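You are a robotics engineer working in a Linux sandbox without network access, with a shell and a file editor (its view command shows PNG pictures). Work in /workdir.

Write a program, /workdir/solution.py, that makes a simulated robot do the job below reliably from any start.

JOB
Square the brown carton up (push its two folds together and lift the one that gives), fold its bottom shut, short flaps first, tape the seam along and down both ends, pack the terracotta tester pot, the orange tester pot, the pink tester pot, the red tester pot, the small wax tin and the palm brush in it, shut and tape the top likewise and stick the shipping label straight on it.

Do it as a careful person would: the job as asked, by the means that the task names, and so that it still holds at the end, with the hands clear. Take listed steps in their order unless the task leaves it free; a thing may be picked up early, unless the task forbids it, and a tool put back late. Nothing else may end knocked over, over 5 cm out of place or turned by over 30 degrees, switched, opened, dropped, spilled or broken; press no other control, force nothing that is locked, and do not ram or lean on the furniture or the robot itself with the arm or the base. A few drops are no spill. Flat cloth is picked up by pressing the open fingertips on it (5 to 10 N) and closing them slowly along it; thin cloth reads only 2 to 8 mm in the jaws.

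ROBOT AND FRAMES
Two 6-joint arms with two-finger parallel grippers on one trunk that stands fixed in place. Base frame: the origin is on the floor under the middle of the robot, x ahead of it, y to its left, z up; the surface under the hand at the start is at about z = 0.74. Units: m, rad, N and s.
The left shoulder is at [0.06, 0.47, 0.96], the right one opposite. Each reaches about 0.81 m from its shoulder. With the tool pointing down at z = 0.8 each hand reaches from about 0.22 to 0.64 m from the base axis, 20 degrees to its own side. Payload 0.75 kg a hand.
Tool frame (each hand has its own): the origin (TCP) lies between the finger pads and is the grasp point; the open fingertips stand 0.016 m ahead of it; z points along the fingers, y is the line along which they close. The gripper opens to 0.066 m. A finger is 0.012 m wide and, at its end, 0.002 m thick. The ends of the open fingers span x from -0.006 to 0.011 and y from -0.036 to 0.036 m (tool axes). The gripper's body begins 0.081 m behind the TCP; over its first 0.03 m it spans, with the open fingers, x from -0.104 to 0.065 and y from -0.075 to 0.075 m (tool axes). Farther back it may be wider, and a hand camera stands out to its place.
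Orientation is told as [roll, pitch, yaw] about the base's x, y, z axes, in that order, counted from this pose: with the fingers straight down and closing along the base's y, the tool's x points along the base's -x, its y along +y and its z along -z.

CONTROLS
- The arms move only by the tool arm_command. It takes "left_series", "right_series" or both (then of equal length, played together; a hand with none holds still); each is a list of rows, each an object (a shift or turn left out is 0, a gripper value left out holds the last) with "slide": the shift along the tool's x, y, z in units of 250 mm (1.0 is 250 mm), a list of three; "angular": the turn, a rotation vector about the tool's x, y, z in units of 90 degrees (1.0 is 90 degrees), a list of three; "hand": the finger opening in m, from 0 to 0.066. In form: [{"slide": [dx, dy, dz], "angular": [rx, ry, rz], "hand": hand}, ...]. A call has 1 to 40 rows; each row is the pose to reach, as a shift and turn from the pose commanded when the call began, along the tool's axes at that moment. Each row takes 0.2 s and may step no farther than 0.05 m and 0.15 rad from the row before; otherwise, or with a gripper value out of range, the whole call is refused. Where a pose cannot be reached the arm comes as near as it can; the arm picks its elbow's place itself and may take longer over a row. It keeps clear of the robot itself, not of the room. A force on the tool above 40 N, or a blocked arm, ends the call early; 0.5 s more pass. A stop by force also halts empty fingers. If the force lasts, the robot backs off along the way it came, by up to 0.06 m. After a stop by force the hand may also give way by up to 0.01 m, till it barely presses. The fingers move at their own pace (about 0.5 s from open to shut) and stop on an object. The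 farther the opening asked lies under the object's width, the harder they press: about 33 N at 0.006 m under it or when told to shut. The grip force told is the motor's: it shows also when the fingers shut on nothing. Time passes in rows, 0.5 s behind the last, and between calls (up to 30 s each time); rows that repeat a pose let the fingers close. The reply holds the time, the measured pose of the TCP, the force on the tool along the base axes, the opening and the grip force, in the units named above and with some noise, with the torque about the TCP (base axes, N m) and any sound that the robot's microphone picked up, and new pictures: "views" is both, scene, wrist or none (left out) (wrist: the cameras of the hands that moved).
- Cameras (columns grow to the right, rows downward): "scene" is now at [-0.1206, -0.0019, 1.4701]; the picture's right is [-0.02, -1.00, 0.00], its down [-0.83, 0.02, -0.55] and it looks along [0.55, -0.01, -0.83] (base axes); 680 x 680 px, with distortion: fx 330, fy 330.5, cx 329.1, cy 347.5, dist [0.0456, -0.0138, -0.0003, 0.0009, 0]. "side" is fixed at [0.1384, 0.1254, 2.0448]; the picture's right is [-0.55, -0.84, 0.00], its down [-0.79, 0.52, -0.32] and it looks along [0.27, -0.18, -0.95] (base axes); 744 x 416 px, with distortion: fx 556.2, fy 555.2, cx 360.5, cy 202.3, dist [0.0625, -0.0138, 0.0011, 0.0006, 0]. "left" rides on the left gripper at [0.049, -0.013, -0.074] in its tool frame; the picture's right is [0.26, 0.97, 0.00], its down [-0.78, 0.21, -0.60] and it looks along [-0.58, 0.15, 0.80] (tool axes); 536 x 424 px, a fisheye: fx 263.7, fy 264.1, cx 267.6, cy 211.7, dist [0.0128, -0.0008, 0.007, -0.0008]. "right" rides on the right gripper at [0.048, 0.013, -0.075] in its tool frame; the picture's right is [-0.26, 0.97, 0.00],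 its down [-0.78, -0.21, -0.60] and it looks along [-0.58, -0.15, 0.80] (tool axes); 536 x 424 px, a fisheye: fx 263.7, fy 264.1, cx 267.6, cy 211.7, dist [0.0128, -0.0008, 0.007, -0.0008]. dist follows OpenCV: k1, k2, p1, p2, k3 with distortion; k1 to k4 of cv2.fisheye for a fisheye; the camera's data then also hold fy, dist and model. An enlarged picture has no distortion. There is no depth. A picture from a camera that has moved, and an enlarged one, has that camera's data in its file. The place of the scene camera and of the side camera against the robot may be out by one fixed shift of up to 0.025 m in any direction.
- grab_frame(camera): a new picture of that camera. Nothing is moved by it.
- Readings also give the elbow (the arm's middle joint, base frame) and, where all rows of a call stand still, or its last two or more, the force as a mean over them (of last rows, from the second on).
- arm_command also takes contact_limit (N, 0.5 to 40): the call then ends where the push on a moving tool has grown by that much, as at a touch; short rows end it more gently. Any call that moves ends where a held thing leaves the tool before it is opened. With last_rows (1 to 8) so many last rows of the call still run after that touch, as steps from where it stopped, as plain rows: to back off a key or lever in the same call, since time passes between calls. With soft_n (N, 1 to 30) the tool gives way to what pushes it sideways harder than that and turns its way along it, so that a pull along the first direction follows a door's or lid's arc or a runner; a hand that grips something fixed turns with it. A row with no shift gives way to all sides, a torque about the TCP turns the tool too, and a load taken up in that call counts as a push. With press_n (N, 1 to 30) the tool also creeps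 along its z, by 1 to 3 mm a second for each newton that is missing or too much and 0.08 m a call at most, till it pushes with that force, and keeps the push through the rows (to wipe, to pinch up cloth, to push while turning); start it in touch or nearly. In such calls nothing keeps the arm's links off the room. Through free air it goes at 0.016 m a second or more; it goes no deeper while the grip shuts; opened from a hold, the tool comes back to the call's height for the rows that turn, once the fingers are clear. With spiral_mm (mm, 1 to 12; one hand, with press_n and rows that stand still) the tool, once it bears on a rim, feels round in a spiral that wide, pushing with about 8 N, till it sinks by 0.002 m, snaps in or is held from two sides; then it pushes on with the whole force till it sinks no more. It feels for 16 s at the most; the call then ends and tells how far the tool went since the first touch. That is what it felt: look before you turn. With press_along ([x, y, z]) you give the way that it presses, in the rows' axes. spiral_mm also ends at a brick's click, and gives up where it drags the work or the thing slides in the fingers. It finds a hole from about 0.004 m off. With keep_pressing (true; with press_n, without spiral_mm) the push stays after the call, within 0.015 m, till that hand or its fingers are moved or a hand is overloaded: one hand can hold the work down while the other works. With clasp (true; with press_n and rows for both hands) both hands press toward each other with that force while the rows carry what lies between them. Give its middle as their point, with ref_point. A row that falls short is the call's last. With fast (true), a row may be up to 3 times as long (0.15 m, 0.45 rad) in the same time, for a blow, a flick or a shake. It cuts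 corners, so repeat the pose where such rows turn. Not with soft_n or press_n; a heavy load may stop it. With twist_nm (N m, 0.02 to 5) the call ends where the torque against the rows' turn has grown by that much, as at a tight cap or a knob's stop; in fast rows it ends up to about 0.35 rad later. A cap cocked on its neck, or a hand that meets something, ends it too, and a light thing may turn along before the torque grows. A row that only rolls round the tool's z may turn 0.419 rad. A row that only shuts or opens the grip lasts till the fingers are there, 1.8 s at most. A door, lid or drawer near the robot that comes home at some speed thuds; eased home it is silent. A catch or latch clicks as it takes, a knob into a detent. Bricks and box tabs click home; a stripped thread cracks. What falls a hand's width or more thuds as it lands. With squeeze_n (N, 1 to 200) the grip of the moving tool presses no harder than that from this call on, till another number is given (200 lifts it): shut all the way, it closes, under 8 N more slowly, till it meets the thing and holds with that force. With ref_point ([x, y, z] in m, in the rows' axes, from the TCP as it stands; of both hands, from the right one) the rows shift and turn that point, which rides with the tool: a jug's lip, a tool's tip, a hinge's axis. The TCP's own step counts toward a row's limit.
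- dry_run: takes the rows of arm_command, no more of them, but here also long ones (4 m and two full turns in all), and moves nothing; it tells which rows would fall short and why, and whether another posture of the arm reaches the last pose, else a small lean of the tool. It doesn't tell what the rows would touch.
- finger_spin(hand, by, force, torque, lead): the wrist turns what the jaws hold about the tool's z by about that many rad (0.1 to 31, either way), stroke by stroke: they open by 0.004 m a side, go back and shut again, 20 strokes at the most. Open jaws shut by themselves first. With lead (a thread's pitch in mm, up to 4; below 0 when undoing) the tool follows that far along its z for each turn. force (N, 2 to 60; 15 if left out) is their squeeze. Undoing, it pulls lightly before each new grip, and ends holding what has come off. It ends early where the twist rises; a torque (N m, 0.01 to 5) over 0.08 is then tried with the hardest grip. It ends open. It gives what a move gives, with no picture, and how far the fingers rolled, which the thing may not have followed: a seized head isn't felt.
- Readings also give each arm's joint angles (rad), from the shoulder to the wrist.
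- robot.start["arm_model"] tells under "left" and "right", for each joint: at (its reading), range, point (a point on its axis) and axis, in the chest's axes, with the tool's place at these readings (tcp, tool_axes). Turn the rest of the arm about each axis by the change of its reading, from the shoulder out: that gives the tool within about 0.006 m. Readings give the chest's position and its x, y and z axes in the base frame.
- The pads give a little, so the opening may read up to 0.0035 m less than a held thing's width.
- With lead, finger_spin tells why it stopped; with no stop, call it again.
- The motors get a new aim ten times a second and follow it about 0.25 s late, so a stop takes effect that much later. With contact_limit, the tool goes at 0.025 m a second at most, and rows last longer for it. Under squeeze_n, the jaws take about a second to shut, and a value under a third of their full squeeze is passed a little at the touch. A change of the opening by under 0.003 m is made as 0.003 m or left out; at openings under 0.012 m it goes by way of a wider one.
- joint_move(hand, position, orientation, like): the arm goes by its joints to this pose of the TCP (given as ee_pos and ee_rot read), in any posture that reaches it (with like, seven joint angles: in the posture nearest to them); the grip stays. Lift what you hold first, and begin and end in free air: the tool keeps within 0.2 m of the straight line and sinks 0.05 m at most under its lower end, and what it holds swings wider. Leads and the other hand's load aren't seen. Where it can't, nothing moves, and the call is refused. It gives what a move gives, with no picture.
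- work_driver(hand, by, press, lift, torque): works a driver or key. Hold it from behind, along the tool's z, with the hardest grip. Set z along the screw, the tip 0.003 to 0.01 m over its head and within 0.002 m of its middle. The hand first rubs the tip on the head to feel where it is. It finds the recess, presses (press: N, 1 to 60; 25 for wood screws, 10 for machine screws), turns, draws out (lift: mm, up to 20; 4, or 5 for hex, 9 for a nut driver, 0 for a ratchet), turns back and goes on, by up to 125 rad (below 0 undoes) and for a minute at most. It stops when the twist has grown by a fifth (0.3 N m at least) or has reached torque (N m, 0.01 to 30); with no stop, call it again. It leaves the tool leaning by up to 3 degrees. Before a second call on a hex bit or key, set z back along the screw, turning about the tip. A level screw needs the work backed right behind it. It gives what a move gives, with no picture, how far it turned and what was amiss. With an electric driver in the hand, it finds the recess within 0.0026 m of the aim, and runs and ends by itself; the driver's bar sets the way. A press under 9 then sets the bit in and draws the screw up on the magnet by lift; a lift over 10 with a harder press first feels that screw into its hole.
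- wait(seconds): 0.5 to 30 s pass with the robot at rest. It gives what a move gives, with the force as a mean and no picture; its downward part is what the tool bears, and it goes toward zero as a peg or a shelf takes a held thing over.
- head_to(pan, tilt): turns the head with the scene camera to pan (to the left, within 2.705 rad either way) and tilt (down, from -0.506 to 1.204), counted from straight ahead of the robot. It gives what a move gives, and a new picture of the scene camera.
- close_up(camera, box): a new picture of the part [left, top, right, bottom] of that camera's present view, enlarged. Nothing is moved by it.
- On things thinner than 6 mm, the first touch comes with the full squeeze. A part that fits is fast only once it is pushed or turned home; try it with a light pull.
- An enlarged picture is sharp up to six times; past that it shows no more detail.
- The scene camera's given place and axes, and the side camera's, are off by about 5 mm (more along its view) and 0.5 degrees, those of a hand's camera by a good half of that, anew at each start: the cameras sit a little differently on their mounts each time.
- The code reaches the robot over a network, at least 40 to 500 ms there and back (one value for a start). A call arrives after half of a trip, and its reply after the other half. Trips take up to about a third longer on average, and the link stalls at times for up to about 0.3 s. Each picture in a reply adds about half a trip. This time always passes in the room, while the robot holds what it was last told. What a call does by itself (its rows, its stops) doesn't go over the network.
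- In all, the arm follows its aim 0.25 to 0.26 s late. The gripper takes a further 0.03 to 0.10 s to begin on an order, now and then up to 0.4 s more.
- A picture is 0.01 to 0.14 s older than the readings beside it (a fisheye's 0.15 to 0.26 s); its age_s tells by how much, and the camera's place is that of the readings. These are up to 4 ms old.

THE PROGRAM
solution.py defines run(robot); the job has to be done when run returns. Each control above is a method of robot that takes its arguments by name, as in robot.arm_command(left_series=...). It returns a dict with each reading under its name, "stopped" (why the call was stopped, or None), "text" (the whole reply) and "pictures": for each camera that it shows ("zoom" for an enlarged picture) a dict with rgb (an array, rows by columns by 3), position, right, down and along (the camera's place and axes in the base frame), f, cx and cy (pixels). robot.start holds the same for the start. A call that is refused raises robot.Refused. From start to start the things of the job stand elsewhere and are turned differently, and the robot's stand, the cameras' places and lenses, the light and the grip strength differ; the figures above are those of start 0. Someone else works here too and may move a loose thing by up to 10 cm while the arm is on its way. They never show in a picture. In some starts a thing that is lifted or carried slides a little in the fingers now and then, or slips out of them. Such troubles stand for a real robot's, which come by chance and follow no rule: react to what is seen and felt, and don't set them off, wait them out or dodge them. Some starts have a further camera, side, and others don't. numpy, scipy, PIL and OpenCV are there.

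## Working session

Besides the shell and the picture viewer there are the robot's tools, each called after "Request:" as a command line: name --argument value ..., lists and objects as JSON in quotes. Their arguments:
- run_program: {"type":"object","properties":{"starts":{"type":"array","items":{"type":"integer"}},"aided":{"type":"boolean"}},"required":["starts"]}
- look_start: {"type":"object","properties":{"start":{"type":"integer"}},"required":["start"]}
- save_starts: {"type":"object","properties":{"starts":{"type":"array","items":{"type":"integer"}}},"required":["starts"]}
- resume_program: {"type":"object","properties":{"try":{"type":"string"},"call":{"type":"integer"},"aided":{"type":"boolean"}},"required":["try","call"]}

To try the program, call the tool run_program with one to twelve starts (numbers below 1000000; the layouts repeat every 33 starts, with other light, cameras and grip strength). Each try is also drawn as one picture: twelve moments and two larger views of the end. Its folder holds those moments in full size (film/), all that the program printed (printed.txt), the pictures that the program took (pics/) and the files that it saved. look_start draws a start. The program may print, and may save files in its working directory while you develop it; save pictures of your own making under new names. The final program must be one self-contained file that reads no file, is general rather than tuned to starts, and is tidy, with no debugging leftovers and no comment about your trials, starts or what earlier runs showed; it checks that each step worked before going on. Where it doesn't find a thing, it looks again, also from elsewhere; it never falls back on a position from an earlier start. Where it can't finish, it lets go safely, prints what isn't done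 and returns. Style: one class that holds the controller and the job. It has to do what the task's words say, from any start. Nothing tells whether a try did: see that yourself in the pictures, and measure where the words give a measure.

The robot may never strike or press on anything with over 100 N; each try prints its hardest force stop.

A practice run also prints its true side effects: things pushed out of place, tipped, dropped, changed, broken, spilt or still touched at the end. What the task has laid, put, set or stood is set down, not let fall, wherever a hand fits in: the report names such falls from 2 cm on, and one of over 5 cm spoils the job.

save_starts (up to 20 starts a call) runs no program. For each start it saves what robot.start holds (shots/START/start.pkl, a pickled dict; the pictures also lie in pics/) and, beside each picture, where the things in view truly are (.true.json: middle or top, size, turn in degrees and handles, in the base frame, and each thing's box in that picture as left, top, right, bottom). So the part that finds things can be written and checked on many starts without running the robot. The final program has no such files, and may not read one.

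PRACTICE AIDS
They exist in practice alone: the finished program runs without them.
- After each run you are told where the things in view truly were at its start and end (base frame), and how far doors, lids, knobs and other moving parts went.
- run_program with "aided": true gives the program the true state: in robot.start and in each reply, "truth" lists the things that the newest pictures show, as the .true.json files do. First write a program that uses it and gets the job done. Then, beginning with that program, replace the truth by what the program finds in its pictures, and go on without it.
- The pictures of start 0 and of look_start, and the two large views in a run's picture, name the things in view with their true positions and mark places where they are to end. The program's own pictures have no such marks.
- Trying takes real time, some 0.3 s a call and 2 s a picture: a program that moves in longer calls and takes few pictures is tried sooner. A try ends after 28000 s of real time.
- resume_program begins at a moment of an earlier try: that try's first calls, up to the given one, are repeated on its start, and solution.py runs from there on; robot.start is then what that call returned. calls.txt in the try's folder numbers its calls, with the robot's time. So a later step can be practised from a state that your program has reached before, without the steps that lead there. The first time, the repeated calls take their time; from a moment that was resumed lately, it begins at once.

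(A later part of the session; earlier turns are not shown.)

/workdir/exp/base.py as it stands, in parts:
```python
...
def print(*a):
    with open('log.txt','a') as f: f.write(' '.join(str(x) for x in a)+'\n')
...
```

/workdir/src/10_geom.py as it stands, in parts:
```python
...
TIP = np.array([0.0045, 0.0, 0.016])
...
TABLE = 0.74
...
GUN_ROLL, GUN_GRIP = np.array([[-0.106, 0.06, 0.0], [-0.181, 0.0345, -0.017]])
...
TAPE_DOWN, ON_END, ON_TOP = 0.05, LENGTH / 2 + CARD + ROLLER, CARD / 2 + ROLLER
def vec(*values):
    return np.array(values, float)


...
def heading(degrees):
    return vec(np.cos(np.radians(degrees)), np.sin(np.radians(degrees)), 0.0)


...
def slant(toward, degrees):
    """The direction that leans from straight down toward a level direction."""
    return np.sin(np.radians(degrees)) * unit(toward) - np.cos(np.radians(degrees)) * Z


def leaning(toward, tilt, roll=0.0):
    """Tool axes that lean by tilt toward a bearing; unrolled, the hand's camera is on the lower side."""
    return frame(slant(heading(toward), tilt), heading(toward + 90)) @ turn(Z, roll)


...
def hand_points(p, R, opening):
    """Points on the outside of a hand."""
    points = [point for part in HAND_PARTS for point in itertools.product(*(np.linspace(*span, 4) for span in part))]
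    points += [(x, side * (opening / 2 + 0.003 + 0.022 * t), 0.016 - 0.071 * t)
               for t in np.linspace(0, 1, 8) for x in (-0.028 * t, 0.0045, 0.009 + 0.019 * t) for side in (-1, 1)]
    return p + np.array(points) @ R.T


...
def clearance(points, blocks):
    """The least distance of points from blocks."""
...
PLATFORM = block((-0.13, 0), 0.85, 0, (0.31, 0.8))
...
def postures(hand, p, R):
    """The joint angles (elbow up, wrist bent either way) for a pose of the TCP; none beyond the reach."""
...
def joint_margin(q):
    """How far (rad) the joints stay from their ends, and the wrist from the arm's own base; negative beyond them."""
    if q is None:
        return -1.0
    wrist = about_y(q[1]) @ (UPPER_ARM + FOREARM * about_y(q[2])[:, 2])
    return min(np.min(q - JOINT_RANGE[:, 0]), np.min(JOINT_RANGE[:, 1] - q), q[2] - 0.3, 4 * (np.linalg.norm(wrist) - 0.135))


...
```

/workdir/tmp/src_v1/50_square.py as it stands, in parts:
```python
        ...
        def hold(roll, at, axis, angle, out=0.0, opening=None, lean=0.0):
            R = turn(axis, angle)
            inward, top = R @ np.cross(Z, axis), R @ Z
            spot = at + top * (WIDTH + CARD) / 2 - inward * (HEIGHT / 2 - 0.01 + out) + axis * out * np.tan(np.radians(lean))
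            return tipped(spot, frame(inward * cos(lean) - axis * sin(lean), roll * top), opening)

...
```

View /workdir/tmp/m.png

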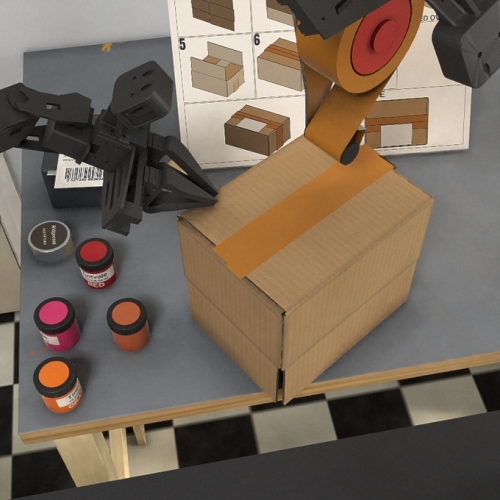

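```bash
cd /workdir; cat > tmp/k.py <<'E'
import glob,numpy as np
exec(''.join(open(f).read() for f in sorted(glob.glob('src/[0-8]*.py'))))
np.set_printoptions(precision=2,suppress=True,linewidth=170)
import sys
axis=heading(-59)
def at(rim,hold,along,up,lean):
    nose=slant(-axis,lean); z=np.cross(axis,Z); G=np.stack([nose,np.cross(z,nose),z],1)
    return rim+along*axis+up*Z+G@hold[0],G@hold[1]
for tau,roll in ((38,0),(55,180),(70,180)):
  R=leaning(0,tau,roll); hold=(GUN_GRIP-R@TIP,R)
  for z in (.922,.843):
    rim=vec(.395,-.19,z); print('tau',tau,'z',z)
    for w in ((.137,-.054,52),(ON_END,-.003,60),(.12,.03,35),(.11,.014,10),(.107,.014,-20),(-.103,.014,-20),(-.137,-.006,-62),(-.125,-.05,-62),(-.125,-.05,-75),(-.125,-.05,-36)):
        p,Rr=at(rim,hold,*w); qs=postures('right',p,Rr); P=hand_points(p,Rr,.022)
        print('  ',np.round(w,2),qs[0] if qs else None,'m',[round(joint_margin(q),2) for q in qs],'plat %.3f'%clearance(P,[PLATFORM]),'tab %.3f'%(P[:,2].min()-TABLE))
E
python3 tmp/k.py
```

```text
tau 38 z 0.922
   [ 0.14 -0.05 52.  ] [-0.34  0.46  1.71  1.31  1.25  2.06] m [np.float64(0.76), np.float64(0.59)] plat 0.240 tab 0.177
   [ 0.13 -0.   60.  ] [-0.35  0.46  1.67  1.34  1.34  2.2 ] m [np.float64(0.76), np.float64(0.49)] plat 0.249 tab 0.194
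   [ 0.12  0.03 35.  ] [-0.21  0.09  1.71  1.09  1.12  2.29] m [np.float64(0.76), np.float64(0.71)] plat 0.299 tab 0.311
   [ 0.11  0.01 10.  ] [ 0.1  -0.18  1.85  0.68  0.76  2.46] m [np.float64(0.6), np.float64(0.59)] plat 0.293 tab 0.344
   [  0.11   0.01 -20.  ] [ 0.66 -0.27  1.92 -0.54  0.64 -2.9 ] m [np.float64(0.16), np.float64(0.45)] plat 0.270 tab 0.351
   [ -0.1    0.01 -20.  ] [ 1.27  0.03  1.6  -0.89  1.06 -2.31] m [np.float64(0.74), np.float64(0.77)] plat 0.241 tab 0.351
   [ -0.14  -0.01 -62.  ] [ 1.57  0.72  1.03 -1.27  1.58 -2.55] m [np.float64(0.5), np.float64(0.25)] plat 0.133 tab 0.243
   [ -0.12  -0.05 -62.  ] [ 1.56  0.73  1.17 -1.28  1.53 -2.42] m [np.float64(0.49), np.float64(0.3)] plat 0.089 tab 0.199
   [ -0.12  -0.05 -75.  ] [ 1.59  0.93  1.01 -1.38  1.63 -2.55] m [np.float64(0.29), np.float64(0.2)] plat 0.040 tab 0.150
   [ -0.12  -0.05 -36.  ] [ 1.44  0.33  1.51 -1.1   1.23 -2.19] m [np.float64(0.87), np.float64(0.6)] plat 0.159 tab 0.269
tau 38 z 0.843
   [ 0.14 -0.05 52.  ] [-0.34  0.63  1.74  1.38  1.2   1.85] m [np.float64(0.59), np.float64(0.59)] plat 0.214 tab 0.098
   [ 0.13 -0.   60.  ] [-0.35  0.62  1.71  1.39  1.3   2.  ] m [np.float64(0.61), np.float64(0.53)] plat 0.222 tab 0.115
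   [ 0.12  0.03 35.  ] [-0.21  0.18  1.87  1.22  1.02  2.03] m [np.float64(1.02), np.float64(0.82)] plat 0.246 tab 0.232
   [ 0.11  0.01 10.  ] [ 0.1  -0.11  2.05  0.93  0.57  2.14] m [np.float64(0.91), np.float64(0.84)] plat 0.233 tab 0.265
   [  0.11   0.01 -20.  ] [ 0.66 -0.21  2.14 -0.84  0.42 -2.55] m [np.float64(0.5), np.float64(0.75)] plat 0.203 tab 0.272
   [ -0.1    0.01 -20.  ] [ 1.27  0.08  1.81 -1.03  0.92 -2.06] m [np.float64(0.99), np.float64(0.92)] plat 0.162 tab 0.272
   [ -0.14  -0.01 -62.  ] [ 1.57  0.81  1.13 -1.27  1.52 -2.37] m [np.float64(0.41), np.float64(0.31)] plat 0.054 tab 0.164
   [ -0.12  -0.05 -62.  ] [ 1.56  0.85  1.22 -1.29  1.48 -2.25] m [np.float64(0.37), np.float64(0.35)] plat 0.010 tab 0.120
   [ -0.12  -0.05 -75.  ] [ 1.59  1.08  0.99 -1.37  1.61 -2.42] m [np.float64(0.14), np.float64(0.14)] plat -0.037 tab 0.071
   [ -0.12  -0.05 -36.  ] [ 1.44  0.43  1.64 -1.19  1.14 -1.97] m [np.float64(0.79), np.float64(0.69)] plat 0.080 tab 0.190
tau 55 z 0.922
   [ 0.14 -0.05 52.  ] [-0.31  0.6   1.34  1.04  1.48 -0.81] m [np.float64(0.62), np.float64(0.35)] plat 0.338 tab 0.196
   [ 0.13 -0.   60.  ] [-0.33  0.63  1.28  1.11  1.6  -0.7 ] m [np.float64(0.59), np.float64(0.23)] plat 0.345 tab 0.209
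   [ 0.12  0.03 35.  ] [-0.18  0.27  1.33  0.83  1.43 -0.59] m [np.float64(0.76), np.float64(0.4)] plat 0.384 tab 0.330
   [ 0.11  0.01 10.  ] [ 0.14 -0.01  1.5   0.4   1.15 -0.42] m [np.float64(1.05), np.float64(0.31)] plat 0.373 tab 0.363
   [  0.11   0.01 -20.  ] [ 0.7  -0.09  1.58 -0.43  1.09  0.13] m [np.float64(1.11), np.float64(0.05)] plat 0.335 tab 0.371
   [ -0.1    0.01 -20.  ] [ 1.21  0.22  1.2  -0.62  1.42  0.56] m [np.float64(0.78), np.float64(0.41)] plat 0.297 tab 0.371
   [ -0.14  -0.01 -62.  ] None m [] plat 0.148 tab 0.258
   [ -0.12  -0.05 -62.  ] [ 1.53  1.11  0.36 -1.19  1.9   0.32] m [np.float64(0.06), np.float64(-0.07)] plat 0.104 tab 0.214
   [ -0.12  -0.05 -75.  ] None m [] plat 0.048 tab 0.158
   [ -0.12  -0.05 -36.  ] [ 1.39  0.51  1.08 -0.85  1.54  0.68] m [np.float64(0.66), np.float64(0.29)] plat 0.201 tab 0.288
tau 55 z 0.843
   [ 0.14 -0.05 52.  ] [-0.31  0.73  1.4   1.06  1.39 -0.97] m [np.float64(0.49), np.float64(0.44)] plat 0.312 tab 0.117
   [ 0.13 -0.   60.  ] [-0.33  0.75  1.34  1.11  1.51 -0.87] m [np.float64(0.47), np.float64(0.32)] plat 0.321 tab 0.130
   [ 0.12  0.03 35.  ] [-0.18  0.31  1.53  0.87  1.27 -0.78] m [np.float64(0.91), np.float64(0.56)] plat 0.336 tab 0.251
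   [ 0.11  0.01 10.  ] [ 0.14  0.01  1.74  0.46  0.92 -0.54] m [np.float64(1.19), np.float64(0.38)] plat 0.313 tab 0.284
   [  0.11   0.01 -20.  ] [ 0.7  -0.07  1.83 -0.51  0.85  0.28] m [np.float64(1.12), np.float64(0.19)] plat 0.269 tab 0.292
   [ -0.1    0.01 -20.  ] [ 1.21  0.21  1.47 -0.67  1.2   0.73] m [np.float64(0.99), np.float64(0.58)] plat 0.220 tab 0.292
   [ -0.14  -0.01 -62.  ] None m [] plat 0.069 tab 0.179
   [ -0.12  -0.05 -62.  ] [ 1.53  1.13  0.59 -1.12  1.8   0.55] m [np.float64(0.09), np.float64(0.03)] plat 0.025 tab 0.135
   [ -0.12  -0.05 -75.  ] None m [] plat -0.030 tab 0.079
   [ -0.12  -0.05 -36.  ] [ 1.39  0.56  1.27 -0.87  1.38  0.85] m [np.float64(0.66), np.float64(0.45)] plat 0.122 tab 0.209
tau 70 z 0.922
   [ 0.14 -0.05 52.  ] [-0.26  0.77  0.98  0.88  1.76 -0.63] m [np.float64(0.44), np.float64(0.07)] plat 0.362 tab 0.200
   [ 0.13 -0.   60.  ] [-0.28  0.82  0.88  1.    1.88 -0.52] m [np.float64(0.32), np.float64(-0.04)] plat 0.369 tab 0.217
   [ 0.12  0.03 35.  ] [-0.13  0.47  0.95  0.7   1.76 -0.44] m [np.float64(0.44), np.float64(0.07)] plat 0.410 tab 0.331
   [ 0.11  0.01 10.  ] [ 0.18  0.18  1.17  0.28  1.52 -0.31] m [np.float64(0.68), np.float64(0.19)] plat 0.399 tab 0.364
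   [  0.11   0.01 -20.  ] [ 0.7   0.1   1.28 -0.38  1.46  0.08] m [np.float64(0.74), np.float64(-0.01)] plat 0.358 tab 0.372
   [ -0.1    0.01 -20.  ] [ 1.16  0.45  0.76 -0.49  1.8   0.41] m [np.float64(0.4), np.float64(0.03)] plat 0.302 tab 0.372
   [ -0.14  -0.01 -62.  ] None m [] plat 0.155 tab 0.265
   [ -0.12  -0.05 -62.  ] None m [] plat 0.111 tab 0.221
   [ -0.12  -0.05 -75.  ] None m [] plat 0.052 tab 0.162
   [ -0.12  -0.05 -36.  ] [ 1.34  0.78  0.55 -0.73  1.92  0.46] m [np.float64(0.25), np.float64(-0.08)] plat 0.213 tab 0.289
tau 70 z 0.843
   [ 0.14 -0.05 52.  ] [-0.26  0.87  1.08  0.87  1.64 -0.78] m [np.float64(0.35), np.float64(0.2)] plat 0.336 tab 0.121
   [ 0.13 -0.   60.  ] [-0.28  0.91  0.99  0.96  1.77 -0.69] m [np.float64(0.31), np.float64(0.06)] plat 0.345 tab 0.138
   [ 0.12  0.03 35.  ] [-0.13  0.46  1.22  0.69  1.55 -0.61] m [np.float64(0.65), np.float64(0.28)] plat 0.362 tab 0.252
   [ 0.11  0.01 10.  ] [ 0.18  0.16  1.47  0.29  1.25 -0.39] m [np.float64(0.95), np.float64(0.2)] plat 0.339 tab 0.285
   [  0.11   0.01 -20.  ] [ 0.7   0.08  1.56 -0.41  1.21  0.19] m [np.float64(0.99), np.float64(0.1)] plat 0.291 tab 0.293
   [ -0.1    0.01 -20.  ] [ 1.16  0.38  1.15 -0.48  1.52  0.56] m [np.float64(0.68), np.float64(0.31)] plat 0.237 tab 0.293
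   [ -0.14  -0.01 -62.  ] None m [] plat 0.076 tab 0.186
   [ -0.12  -0.05 -62.  ] None m [] plat 0.032 tab 0.142
   [ -0.12  -0.05 -75.  ] None m [] plat -0.023 tab 0.083
   [ -0.12  -0.05 -36.  ] [ 1.34  0.73  0.9  -0.69  1.68  0.67] m [np.float64(0.49), np.float64(0.15)] plat 0.137 tab 0.210
```

```bash
cd /workdir && wc -l src/*.py && cat src/60_tape.py
```

```text
  319 src/10_geom.py
  171 src/20_see.py
  183 src/25_fit.py
  218 src/30_ctrl.py
  205 src/40_look.py
  116 src/45_carry.py
  169 src/50_square.py
   67 src/55_flaps.py
  180 src/60_tape.py
   82 src/65_pack.py
  135 src/70_job.py
 1845 total

    # ------------------------------------------------------------------ taping

    def hold_seam(self):
        """The left hand takes the shut flaps over from the right one, and they walk along till it is near the middle."""
        def left(along, up, push=None, tilt=52):
            return reaching("left", self.on_box(along, 0, up), tilt, 0.05, push)

        right = self.over_seam
        self.follow({"left": [left(-0.15, 0.04, tilt=80), left(-0.13, 0.04, tilt=58), left(-0.085, 0.012)]}, speed=0.08)
        self.follow({"left": [left(-0.085, 0.003, -8 * Z)]}, speed=0.03)
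        self.follow({"right": [right(-0.01, 0.015, 0), right(0.06, 0.015), right(0.06, 0.003, -8 * Z)]}, speed=0.08)
        self.follow({"left": [left(-0.085, 0.015, 0), left(-0.04, 0.015), left(-0.04, 0.003, -12 * Z)]}, speed=0.08)
        self.follow({"right": [right(0.06, 0.02, 0), right(0.16, 0.1)]})

    def take_gun(self):
        """Takes the gun by its handle, once the hand's camera has seen it there."""
        def holding(up, back=0.0):
            roller, G = gun_pose(self.gun)
            return tipped(roller + G @ (GUN_GRIP + up * Z - back * slant(X, 30)), G @ leaning(0, 30))

        self.find_gun()
        self.approach({"right": [holding(0.14), holding(0.05, 0.03)]}, 0.05)
        self.make_up("right")
        self.gun = self.confirm("right", "tape gun", lambda x: gun_parts(*gun_pose(x)), self.gun, GUN_LEVEL, 0.4)
        self.follow({"right": [holding(0.02, 0.03), holding(0)]}, speed=0.06)
        self.make_up("right")
        self.grip("right", 0.0)
        if not 0.015 < self.opening("right") < 0.027:
            raise RuntimeError("the fingers missed the tape gun")
        self.hold_gun(GUN_HELD)
        self.swing({"right": [holding(0.16)]}, speed=0.08)

    def hold_gun(self, hold):
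        """Notes the hand's pose in the gun's axes, from its tilt and the fingertips' shift."""
        R = leaning(0, hold[0])
        self.in_hand = (GUN_GRIP + hold[1:] - R @ TIP, R)
        self.contact["right"] = -R.T @ self.in_hand[0]

    def wring_gun(self, angle):
        """Notes that the gun has twisted about the fingers' line."""
        p, R = self.in_hand
        twisted = R @ turn(Z, -angle)
        self.in_hand = (p + (R - twisted) @ TIP, twisted)
        self.contact["right"] = -twisted.T @ self.in_hand[0]

    def measure_gun(self):
        """Sees how the gun has settled in the fingers."""
        def model(hold):
            G = R @ leaning(0, hold[0]).T
            return gun_parts(p + R @ TIP - G @ (GUN_GRIP + hold[1:]), G)

        p, R = self.pose("right")
        middle = p + R @ self.contact["right"] / 2
        top = top_view(self.look_close(middle, 0.45), middle, 0.45, 0.001, self.hiding())
        hold, quality = fit([top], model, GUN_HELD, (12, 0.01, 0.004, 0.002), (24, 16, 12, 8, 6, 4, 3, 2, 2))
        self.quality = (quality, hold)
        if quality < 0.5:
            raise RuntimeError("the tape gun isn't in the hand as it should be")
        self.hold_gun(hold)
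        if np.abs((hold - GUN_HELD) / (15, 0.025, 0.015, 0.015)).max() > 1:
            raise RuntimeError("the tape gun slid in the fingers")

    def gun_at(self, along, up, lean, push=None, across=0.0):
        """A waypoint that has the roller on the seam's line and the handle leaning toward the box's right end."""
        nose = slant(-self.axis, lean)
        G = np.stack([nose, np.cross(np.cross(self.axis, Z), nose), np.cross(self.axis, Z)], axis=1)
        return self.on_box(along, across, up) + G @ self.in_hand[0], G @ self.in_hand[1], None, push

    def flip_wrist(self, to):
        """Takes the right wrist through its straight posture to a waypoint while the roller stays in its place."""
        start, roller = self.q["right"], self.contact["right"]
        end = next(q for q in self.postures("right", *to[:2]) if q[4] * start[4] < 0)
        places = [p + R @ roller for p, R in (self.aim["right"], to[:2])]
        steps, q = [], start
        for t in np.linspace(0, 1, 25)[1:]:
            wrist = (start + t * (end - start))[3:]

            def miss(arm):
                p, R = self.pose_at("right", np.r_[arm, wrist])
                return p + R @ roller - places[0] - t * (places[1] - places[0])

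            q = np.r_[least_squares(miss, q[:3]).x, wrist]
            steps.append(q)
        self.lead_joints("right", steps, spin=0.3)

    def roll(self, *path, speed=0.04):
        """Leads the roller through places (along, up) with a lean and a push (toward the left end, downward)."""
        return self.follow({"right": [self.gun_at(along, up, lean, -leftward * self.axis - down * Z)
                                      for along, up, lean, leftward, down in path]}, speed=speed)

    def roll_on(self, way, *path):
        """Like roll; at each place it steers back to the path, and makes up for where the surface turns out to be."""
        for place in path:
            self.roll(place)
            off = self.held_back("right")
            felt = np.clip(off @ way, -0.01, 0.008) * way
            self.trim["right"] = self.trim["right"] + felt - self.felt - np.clip(0.6 * (off - off @ way * way), -0.004, 0.004)
            self.felt = felt

    def start_strip(self):
        """Sticks the tape on the right end, and rolls it up and over the edge till it holds the flaps."""
        self.swing({"right": [self.gun_at(0.2, 0.03, 52), self.gun_at(0.13, -TAPE_DOWN, 52), self.gun_at(0.12, 0.03, 35)]})
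        self.roll((0.17, 0.015, 52, 0, 0), speed=0.08)
        self.measure_gun()
        self.roll((ON_END + 0.025, 0, 52, 0, 0), (ON_END + 0.012, -TAPE_DOWN - 0.004, 52, 0, 0), speed=0.08)
        self.make_up("right")
        self.heard.clear()
        self.roll_on(-self.axis, *((ON_END, up - TAPE_DOWN, 54 + 150 * up, 3, 0) for up in (0.004, 0.012, 0.022)))
        self.heard = [sound for sound in self.heard if sound != "snap"]
        self.roll((ON_END, -0.003, 60, 3, 0))
        self.ease("right")
        self.roll((ON_END + 0.003, 0.012, 52, 0, 0), (ON_END - 0.004, ON_TOP + 0.016, 35, 0, 0))
        self.flip_wrist(self.gun_at(ON_END - 0.008, ON_TOP + 0.016, -20))
        self.roll((LENGTH / 2 - 0.001, ON_TOP + 0.012, -20, 0, 0))
        self.make_up("right")
        self.roll_on(-Z, *((along, ON_TOP, -20, 0, 3.5) for along in (0.107, 0.098, 0.085, 0.068)))
        if "rip" not in self.heard or "snap" in self.heard:
            raise RuntimeError("the tape didn't take on the box")

    def finish_strip(self):
        """Rolls the tape on along the seam and down the left end, where the gun's blade cuts it."""
        def holding(up, push=None):
            return tipped(self.on_box(-0.06, 0.066, up), leaning(bearing(self.axis) - 41, 60), 0.01, push)

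        self.follow({"left": [reaching("left", self.on_box(-0.045, 0, 0.02), 52, push=0),
                              reaching("left", self.on_box(-0.12, 0.04, 0.06), 45)]})
        self.approach({"left": [holding(0.03), holding(0.003, -15 * Z)]}, speed=0.05)
        self.roll_on(-Z, *((along, ON_TOP, -20, 0, 3.5) for along in (0.02, -0.03, -0.075, -0.103)))
        self.ease("right")
        self.roll((-ON_END - 0.008, ON_TOP + 0.006, -50, 0, 0), (-ON_END - 0.012, -0.006, -62, 0, 0))
        self.make_up("right")
        self.roll((-ON_END, -0.014, -62, 0, 0))
        self.wring_gun(GUN_PLAY)
        self.roll_on(self.axis, *((-ON_END, -down, -62, -3, 0.5) for down in (0.014, 0.02, 0.032, TAPE_DOWN)))
        self.roll((-ON_END, -TAPE_DOWN, -36, -2, 0))
        self.roll((-ON_END - 0.03, 0.01 - TAPE_DOWN, -36, 0, 0), (-ON_END - 0.03, 0.06, -30, 0, 0), (0.03, 0.08, -20, 0, 0), speed=0.1)
        self.follow({"left": [holding(0.03, 0)]})
        self.park("left")

    def raise_gun(self):
        """Takes the gun from wherever it is at the box to above its right end."""
        p, R = self.aim["right"]
        roller = p + R @ self.contact["right"]
        self.ease("right")
        self.move("right", p + max(self.rim[2] + 0.06 - roller[2], 0) * Z, push=0, speed=0.08)
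        if R @ self.in_hand[1].T[:, 0] @ self.axis > 0:
            self.roll((0.06, 0.08, -20, 0, 0), speed=0.1)
            self.flip_wrist(self.gun_at(0.08, 0.08, 25))
        self.roll((0.2, 0.06, 40, 0, 0), speed=0.15)

    def put_gun_back(self):
        roller, G = gun_pose(self.gun)
        p, R = roller + G @ self.in_hand[0], G @ self.in_hand[1]
        self.swing({"right": [(p + 0.16 * Z, R)]})
        self.swing({"right": [(p + 0.03 * Z, R), (p, R)]}, speed=0.1)
        self.contact["right"] = TIP
        self.make_up("right")
        self.move("right", p - 0.002 * Z, speed=0.03)
        self.grip("right", 0.05)
        self.in_hand = None
        self.ease("right")
        self.move("right", p + 0.015 * Z - 0.03 * R[:, 2])
        self.swing({"right": [(p + 0.16 * Z, R)]})

    def taped(self, view, along, up):
        """The share of places on the seam's line where the colour is warmer than that of the card beside them."""
        points = [[self.on_box(a, across, u) for across in (-0.045, -0.008, 0.008, 0.045)] for a, u in np.broadcast(along, up)]
        tone = sample(smooth(view), project(view, points)) / view["table"]
        warm = (tone[..., 0] - tone[..., 2]) / tone.sum(axis=-1)
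        return np.mean(warm[:, 1:3].min(axis=1) > warm[:, ::3].min(axis=1) + 0.06)

    def strip_whole(self):
        """Looks whether the tape lies on the seam and on both ends."""
        end, down = LENGTH / 2 + CARD, np.linspace(-0.008, -0.03, 8)
        self.swing({"right": [looking(self.on_box(end, 0, -0.02), bearing(self.axis) + 180, 42, 0.19)]}, OPEN)
        right = self.taped(self.look("right"), end, down)
        self.park()
        view = self.look_close(self.rim, 0.36)
        return min(right, self.taped(view, np.linspace(-0.1, 0.1, 30), 0.003), self.taped(view, -end, down)) > 0.8
```

```bash
cd /workdir && cat src/10_geom.py && cat b.sh l.sh
```

```text
"""Makes up a flat carton, tapes it, packs it and labels it with two arms."""
import collections
import contextlib
import itertools

import cv2
import numpy as np
from scipy.ndimage import maximum_filter1d
from scipy.optimize import least_squares
from scipy.spatial.transform import Rotation

X, Y, Z = np.eye(3)
HANDS = ("left", "right")
CAMERAS = HANDS + ("scene",)
TOOL_DOWN = np.diag([-1.0, 1.0, -1.0])
Row = collections.namedtuple("Row", "sent aim opening push way joints")
Errors = collections.namedtuple("Errors", "seat joints base")
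Thing = collections.namedtuple("Thing", "width height grip rings")

# The arm: shoulder places, link lengths, joint ranges and joint stiffness (N m / rad).
SHOULDER = {"left": np.array([0.06, 0.47, 0.96]), "right": np.array([0.06, -0.47, 0.96])}
UPPER_ARM = np.array([0.0595, 0.0, 0.3])
FOREARM, WRIST_TO_TCP = 0.3, 0.1998
JOINT_RANGE = np.array([[-3.054, 3.054], [-1.815, 1.221], [0.2, 3.106],
                        [-3.054, 3.054], [-1.832, 2.199], [-3.054, 3.054]])
JOINT_STIFFNESS = np.array([60.0, 265.0, 227.0, 10.4, 37.0, 10.4])
TIP = np.array([0.0045, 0.0, 0.016])
OPEN = 0.066
JOINT_SIGN = {"left": np.array([-1, 1, 1, -1, 1, -1]), "right": np.ones(6)}
FINGER_END = np.array([[0.0149, 0.043, -0.009], [0.009, 0.035, 0.016], [0.009, 0.0328, 0.016],
                       [-0.0002, 0.0328, 0.016], [-0.0051, 0.033, -0.009]])
HAND_PARTS = [((-0.022, 0.022), (-0.075, 0.075), (-0.106, -0.081)), ((-0.113, -0.06), (-0.021, 0.021), (-0.145, -0.1)),
              ((0.034, 0.065), (-0.027, 0.027), (-0.098, -0.068)), ((-0.03, 0.03), (-0.03, 0.03), (-0.23, -0.106))]
HAND_STRUTS = [((-0.07, -0.02), (-0.015, 0.015), (-0.17, -0.12)), ((-0.025, 0.025), (-0.055, 0.055), (-0.15, -0.1))]
HAND_CAMERA = np.array([0.049, 0.0, -0.074])
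PARKED = {"left": (np.array([0.3, 0.42, 1.0]), TOOL_DOWN), "right": (np.array([0.28, -0.52, 1.0]), TOOL_DOWN)}
HEAD_PAN, HEAD_TILT = -0.2, 0.9
LOOKOUTS = [("right", (0.56, -0.15)), ("left", (0.45, 0.08)), ("right", (0.5, -0.55)), ("left", (0.56, 0.2))]

# The table and the carton.
TABLE = 0.74
LENGTH, WIDTH, HEIGHT, FLAP, CARD, SLOT = 0.22, 0.16, 0.102, 0.08, 0.0034, 0.0074
FLAT_TOP, SHORT_HINGE, LONG_HINGE = 0.0122, 0.1117, 0.0817
CLASP, SHOVE = 6, 0.11

# Where the box is worked on, and where it is laid on its side to be turned over: x, y and the heading of its length.
WORK, ON_SIDE = np.array([[0.395, -0.19, -59.0], [0.46, -0.14, -73.0]])

# Colours, as ranges of lightness, warmth and greenness against the bare table.
COLOURS = {"card": ((0.2, 1.9), (0.105, 0.6), (-0.04, 0.04)), "tape": ((0.2, 1.9), (0.28, 0.7), (-0.04, 0.04)),
           "red": ((0.2, 1.9), (0.28, 0.9), (-0.4, -0.11)), "paint": ((0.2, 1.9), (0.18, 0.9), (-0.4, -0.035)),
           "black": ((0, 0.53), (-0.2, 0.2), (-0.1, 0.1)), "paper": ((1.45, 9), (-0.08, 0.1), (-0.04, 0.04)),
           "lid": ((0.35, 1.3), (0.06, 0.17), (-0.005, 0.04)), "wood": ((0.4, 1.9), (0.09, 0.3), (0.007, 0.04)),
           "dark": ((0, 0.68), (-0.2, 0.06), (-0.04, 0.04)), "table": ((0.5, 1.5), (-0.06, 0.07), (-0.025, 0.025))}
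PAINTS = {"terracotta pot": (0.38, -0.08), "orange pot": (0.49, -0.06), "pink pot": (0.27, -0.25), "red pot": (0.45, -0.21)}

# The things to pack: width, height, width and level of the grip, and the rings (radius, from, to, colour) that they are made of.
POT = Thing(0.045, 0.052, (0.045, 0.043), [(0.021, 0, 0.006, "paint"), (0.021, 0.006, 0.035, "any"), (0.021, 0.035, 0.04, "paint"),
                                           (0.0225, 0.04, 0.052, "black"), (0.0162, 0.052, 0.052, "paint")])
THINGS = {**dict.fromkeys(PAINTS, POT),
          "wax tin": Thing(0.054, 0.028, (0.054, 0.02), [(0.027, 0, 0.028, "any"), (0.0235, 0.028, 0.028, "lid")]),
          "palm brush": Thing(0.04, 0.062, (0.03, 0.036), [(0.02, 0.004, 0.02, "wood"), (0.0145, 0.027, 0.036, "any"),
                                                           (0.0165, 0.04, 0.06, "wood")])}
LABEL, LABEL_LEVEL, LABEL_ACROSS = np.array([0.114, 0.076]), 0.815, -0.037
FEEDER = ((-0.03, 0.085), (-0.058, 0.058), (-0.075, -0.001))

# The things' places in the box: along, across, and the way that the hand leans.
PLACES = [(0, 0.04, 90), (-0.003, -0.04, -103), (0.06, 0.037, 48), (0.06, -0.037, -48), (-0.06, 0.037, 132), (-0.06, -0.037, -132)]
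PACKING_TILT, PAD, FLOOR = 30, np.array([0.0045, 0.0, 0.008]), 0.0075

# The tape gun, in its own axes: from the middle of its roller, x toward its nose, z up as it lies.
GUN_LEVEL, ROLLER = 0.768, 0.012
GUN_ROLL, GUN_GRIP = np.array([[-0.106, 0.06, 0.0], [-0.181, 0.0345, -0.017]])
GUN_HELD, GUN_PLAY = np.array([34.0, 0.003, -0.0035, -0.004]), 8
TAPE_DOWN, ON_END, ON_TOP = 0.05, LENGTH / 2 + CARD + ROLLER, CARD / 2 + ROLLER


def vec(*values):
    return np.array(values, float)


def unit(v):
    return np.asarray(v, float) / np.linalg.norm(v)


def sin(degrees):
    return np.sin(np.radians(degrees))


def cos(degrees):
    return np.cos(np.radians(degrees))


def turn(axis, degrees):
    return Rotation.from_rotvec(unit(axis) * np.radians(degrees)).as_matrix()


def rotvec(R):
    return Rotation.from_matrix(R).as_rotvec()


def between(start, end, t):
    """The pose that lies a share t of the way from one pose to another."""
    return start[0] + t * (end[0] - start[0]), start[1] @ Rotation.from_rotvec(t * rotvec(start[1].T @ end[1])).as_matrix()


def steps_between(start, end, length, angle):
    return max(np.linalg.norm(end[0] - start[0]) / length, np.linalg.norm(rotvec(start[1].T @ end[1])) / angle)


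def heading(degrees):
    return vec(np.cos(np.radians(degrees)), np.sin(np.radians(degrees)), 0.0)


def bearing(v):
    return np.degrees(np.arctan2(v[1], v[0]))


def wrap(degrees, period=360.0):
    return (degrees + period / 2) % period - period / 2


def frame(z, y):
    """Tool axes with the fingers along z that close as nearly as possible along y."""
    z = unit(z)
    y = unit(np.asarray(y, float) - z * (z @ y))
    return np.stack([np.cross(y, z), y, z], axis=1)


def slant(toward, degrees):
    """The direction that leans from straight down toward a level direction."""
    return np.sin(np.radians(degrees)) * unit(toward) - np.cos(np.radians(degrees)) * Z


def leaning(toward, tilt, roll=0.0):
    """Tool axes that lean by tilt toward a bearing; unrolled, the hand's camera is on the lower side."""
    return frame(slant(heading(toward), tilt), heading(toward + 90)) @ turn(Z, roll)


def tipped(point, R, opening=None, push=None):
    """A waypoint that puts the middle between the fingertips at a point."""
    return point - R @ TIP, R, opening, push


def reaching(hand, point, tilt, opening=None, push=None, roll=0.0):
    """A waypoint for the fingertips with the hand leaning in its arm's plane, so that the forearm need not roll."""
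    return tipped(point, leaning(bearing(point - SHOULDER[hand]), tilt, roll), opening, push)


def looking(point, toward, tilt, distance):
    """A waypoint from which the hand's camera sees a point past the fingertips, along a slanting line."""
    R = leaning(toward, tilt - 15)
    return point - distance * slant(heading(toward), tilt) - R @ HAND_CAMERA, R


def hand_points(p, R, opening):
    """Points on the outside of a hand."""
    points = [point for part in HAND_PARTS for point in itertools.product(*(np.linspace(*span, 4) for span in part))]
    points += [(x, side * (opening / 2 + 0.003 + 0.022 * t), 0.016 - 0.071 * t)
               for t in np.linspace(0, 1, 8) for x in (-0.028 * t, 0.0045, 0.009 + 0.019 * t) for side in (-1, 1)]
    return p + np.array(points) @ R.T


def level_of(place, z):
    return vec(place[0], place[1], z)


def block(middle, top, radius=0.0, half=(0.0, 0.0), axis=X):
    """Something that stands on the table: a rectangle that is widened by a radius."""
    return np.asarray(middle[:2], float), np.array([axis[:2], np.cross(Z, axis)[:2]]), np.array(half), radius, top


def outline(ground):
    """Points on the table round a block's rectangle."""
    middle, axes, half = ground[:3]
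    own = [pair for t in np.linspace(-1, 1, 17) for side in (-1, 1) for pair in ((t, side), (side, t))]
    return np.c_[middle + own * half @ axes, np.full(len(own), TABLE)]


def beside(points, ground):
    """The level distances of points from a block."""
    middle, axes, half, radius = ground[:4]
    beyond = np.abs((points[:, :2] - middle) @ axes.T) - half
    return np.linalg.norm(np.maximum(beyond, 0), axis=1) + np.minimum(beyond.max(axis=1), 0) - radius


def clearance(points, blocks):
    """The least distance of points from blocks."""
    least = 1.0
    for ground in blocks:
        aside, above = beside(points, ground), points[:, 2] - ground[4]
        least = min(least, np.where((aside > 0) & (above > 0), np.hypot(aside, above), np.maximum(aside, above)).min())
    return least


def lift_over(p, R, blocks):
    """By how much a hand, with room for a thing in it, has to rise to pass over blocks."""
    points = np.r_[hand_points(p, R, OPEN), p + cylinder(0.03, -0.055, 0)]
    return max([0] + [np.max(ground[4] + 0.012 - points[beside(points, ground) < 0.02, 2], initial=0) for ground in blocks])


def fold_holds(place, level=0.009):
    """Waypoints on the flat carton's middle line: for the left fingertips, the right hand's outer one, and that at the rising fold."""
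    along = heading(place[2])
    fold = level_of(place, TABLE) - (LENGTH + WIDTH) / 2 * along

    def left(d, z, tilt=20, push=None):
        return tipped(fold + d * along + z * Z, leaning(place[2], tilt), 0.04, push)

    def right(d, z, push=None, tilt=25):
        return tipped(fold + d * along + z * Z + 0.015 * slant(-along, 90 + tilt), leaning(place[2] + 180, tilt, 90), 0.03, push)

    def corner(angle, inward, down=0.0, slid=0.0, **more):
        return right(slid + LENGTH - inward + WIDTH * cos(angle), WIDTH * sin(angle) + level - 0.0056 - down, **more)

    return left, right, corner


def wall_hold(roll, centre, axis, angle=0.0, out=0.0, opening=None, lean=0.0):
    """A waypoint for pinching the upper wall of the lying carton from its near end, with the carton turned up by an angle."""
    R = turn(axis, angle)
    inward, top = R @ np.cross(Z, axis), R @ Z
    spot = centre + top * (WIDTH + CARD) / 2 - inward * (HEIGHT / 2 - 0.01 + out) + axis * out * np.tan(np.radians(lean))
    return tipped(spot, frame(inward * cos(lean) - axis * sin(lean), roll * top), opening)


PLATFORM = block((-0.13, 0), 0.85, 0, (0.31, 0.8))
WORK_GROUND = [block(WORK, 1.0, 0.02, (0.115, 0.1), heading(WORK[2])), block(ON_SIDE, 1.0, 0.01, (0.115, 0.09), heading(ON_SIDE[2]))]


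def about_y(a):
    return np.array([[np.cos(a), 0, np.sin(a)], [0, 1, 0], [-np.sin(a), 0, np.cos(a)]])


def about_z(a):
    return np.array([[np.cos(a), -np.sin(a), 0], [np.sin(a), np.cos(a), 0], [0, 0, 1]])


def arm_chain(hand, q):
    """Pose of the TCP, and a point on and the direction of each joint's axis."""
    upper = about_z(q[0]) @ about_y(q[1])
    fore = upper @ about_y(q[2])
    rolled = fore @ about_z(q[3])
    R = rolled @ about_y(q[4]) @ about_z(q[5])
    elbow = SHOULDER[hand] + upper @ UPPER_ARM
    wrist = elbow + FOREARM * fore[:, 2]
    points = np.array([SHOULDER[hand], SHOULDER[hand], elbow, wrist, wrist, wrist])
    axes = np.array([Z, upper[:, 1], upper[:, 1], fore[:, 2], rolled[:, 1], R[:, 2]])
    return wrist + WRIST_TO_TCP * R[:, 2], R, points, axes


def postures(hand, p, R):
    """The joint angles (elbow up, wrist bent either way) for a pose of the TCP; none beyond the reach."""
    w = p - WRIST_TO_TCP * R[:, 2] - SHOULDER[hand]
    upper, lean = np.linalg.norm(UPPER_ARM), np.arctan2(UPPER_ARM[0], UPPER_ARM[2])
    cosine = (w @ w - upper ** 2 - FOREARM ** 2) / (2 * upper * FOREARM)
    if abs(cosine) > 1:
        return []
    bend = np.arccos(cosine)
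    waist = np.arctan2(w[1], w[0])
    rise = np.arctan2(np.hypot(w[0], w[1]), w[2]) - np.arctan2(FOREARM * np.sin(bend), upper + FOREARM * cosine)
    M = (about_z(waist) @ about_y(rise + bend)).T @ R
    return [vec(waist, rise - lean, bend + lean, np.arctan2(way * M[1, 2], way * M[0, 2]),
                way * np.arccos(np.clip(M[2, 2], -1, 1)), np.arctan2(way * M[2, 1], -way * M[2, 0])) for way in (1, -1)]


def arm_joints(hand, p, R, near):
    """The joint angles for a pose that follow on from others without a jump; None beyond the reach."""
    found = [near + wrap(q - near, 2 * np.pi) for q in postures(hand, p, R)]
    return min(found, key=lambda q: np.abs(q - near).sum(), default=None)


def eased_joints(hand, p, R, near):
    """Like arm_joints, but with the wrist nearly straight the tool's axes give a little, so that the forearm rolls slowly."""
    q = arm_joints(hand, p, R, near)
    if q is None or abs(q[3] - near[3]) < 0.05 + 0.5 * abs(q[4]):
        return q
    roll = near[3] + (0.05 + 0.5 * abs(q[4])) * np.sign(q[3] - near[3])

    def miss(others):
        place, axes = arm_chain(hand, np.insert(others, 3, roll))[:2]
        return np.r_[place - p, 0.02 * rotvec(axes.T @ R)]

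    return np.insert(least_squares(miss, np.delete(near, 3)).x, 3, roll)


def joint_margin(q):
    """How far (rad) the joints stay from their ends, and the wrist from the arm's own base; negative beyond them."""
    if q is None:
        return -1.0
    wrist = about_y(q[1]) @ (UPPER_ARM + FOREARM * about_y(q[2])[:, 2])
    return min(np.min(q - JOINT_RANGE[:, 0]), np.min(JOINT_RANGE[:, 1] - q), q[2] - 0.3, 4 * (np.linalg.norm(wrist) - 0.135))


def path_margin(hand, q, path):
    """The least margin of the joints, and of the elbow and the wrist from being straight, along waypoints."""
    least = 1.0
    for start, end in zip(path[:1] + path, path):
        for t in np.linspace(0, 1, int(steps_between(start, end, 0.04, 0.2)) + 2)[1:]:
            q = arm_joints(hand, *between(start, end, t), q)
            if q is None:
                return -1.0
            least = min(least, joint_margin(q), q[2] - 0.52, 0.05 + abs(q[4]) / 2)
    return least


def joint_lag(hand, q, way, force, contact):
    """How far the soft joints rest from their command: sag, a load on the tool, and friction against their way."""
    p, R, points, axes = arm_chain(hand, q)

    def lever(point, pull=-Z):
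        return np.einsum("ij,ij->i", np.cross(point - points, pull), axes)

    tool, wrist, elbow = lever(p), lever(points[3]), lever(points[2])
    g1, g2 = tool[1] + (wrist[1] + elbow[1]) / 2, tool[2] + wrist[2] / 2
    sag = vec(0, 22 * g1 + 0.7, 21 * g2, 85 * tool[3], 15 * tool[4] + 0.7, 0) / 1000
    friction = vec(5, 10.7 * abs(g1) + 3.1, 7 * abs(g2) + 4.7, 2.3, 3.3, 4.7) / 1000
    extra = lever(p + R @ contact, force) / JOINT_STIFFNESS
    return sag + extra - way * friction
#!/bin/bash
# b.sh expfile [run[_startN] call]
cd /workdir
python3 - "$@" <<'P'
import sys,pickle,glob
a=sys.argv[1:]; R=None
if len(a)>1:
    r=a[1].split('_'); d=glob.glob(f'runs/{int(r[0]):03d}_'+('start'+r[1] if len(r)>1 else '*'))[0]; n=int(a[2])
    with open(d+'/state.pk','rb') as f:
        while True:
            try: k,s=pickle.load(f)
            except EOFError: break
            if k==n: R=s
    assert R; print(d,n)
src=''.join(open(f).read() for f in sorted(glob.glob('src/[0-8]*.py')))
open('solution.py','w').write(src+f'\nRESUME={R!r}\n'+open('exp/dev.py').read()+open('exp/'+a[0]+'.py').read())
P
[ -n "$2" ] && python3 tools/dry.py
#!/bin/bash
# l.sh [width] [tail]: logs of the newest run
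cd /workdir; n=$(ls runs | tail -1 | cut -c1-3)
for d in runs/${n}_*; do echo "== $d"; cut -c1-${1:-190} $d/log.txt | tail -${2:-200}; done
```

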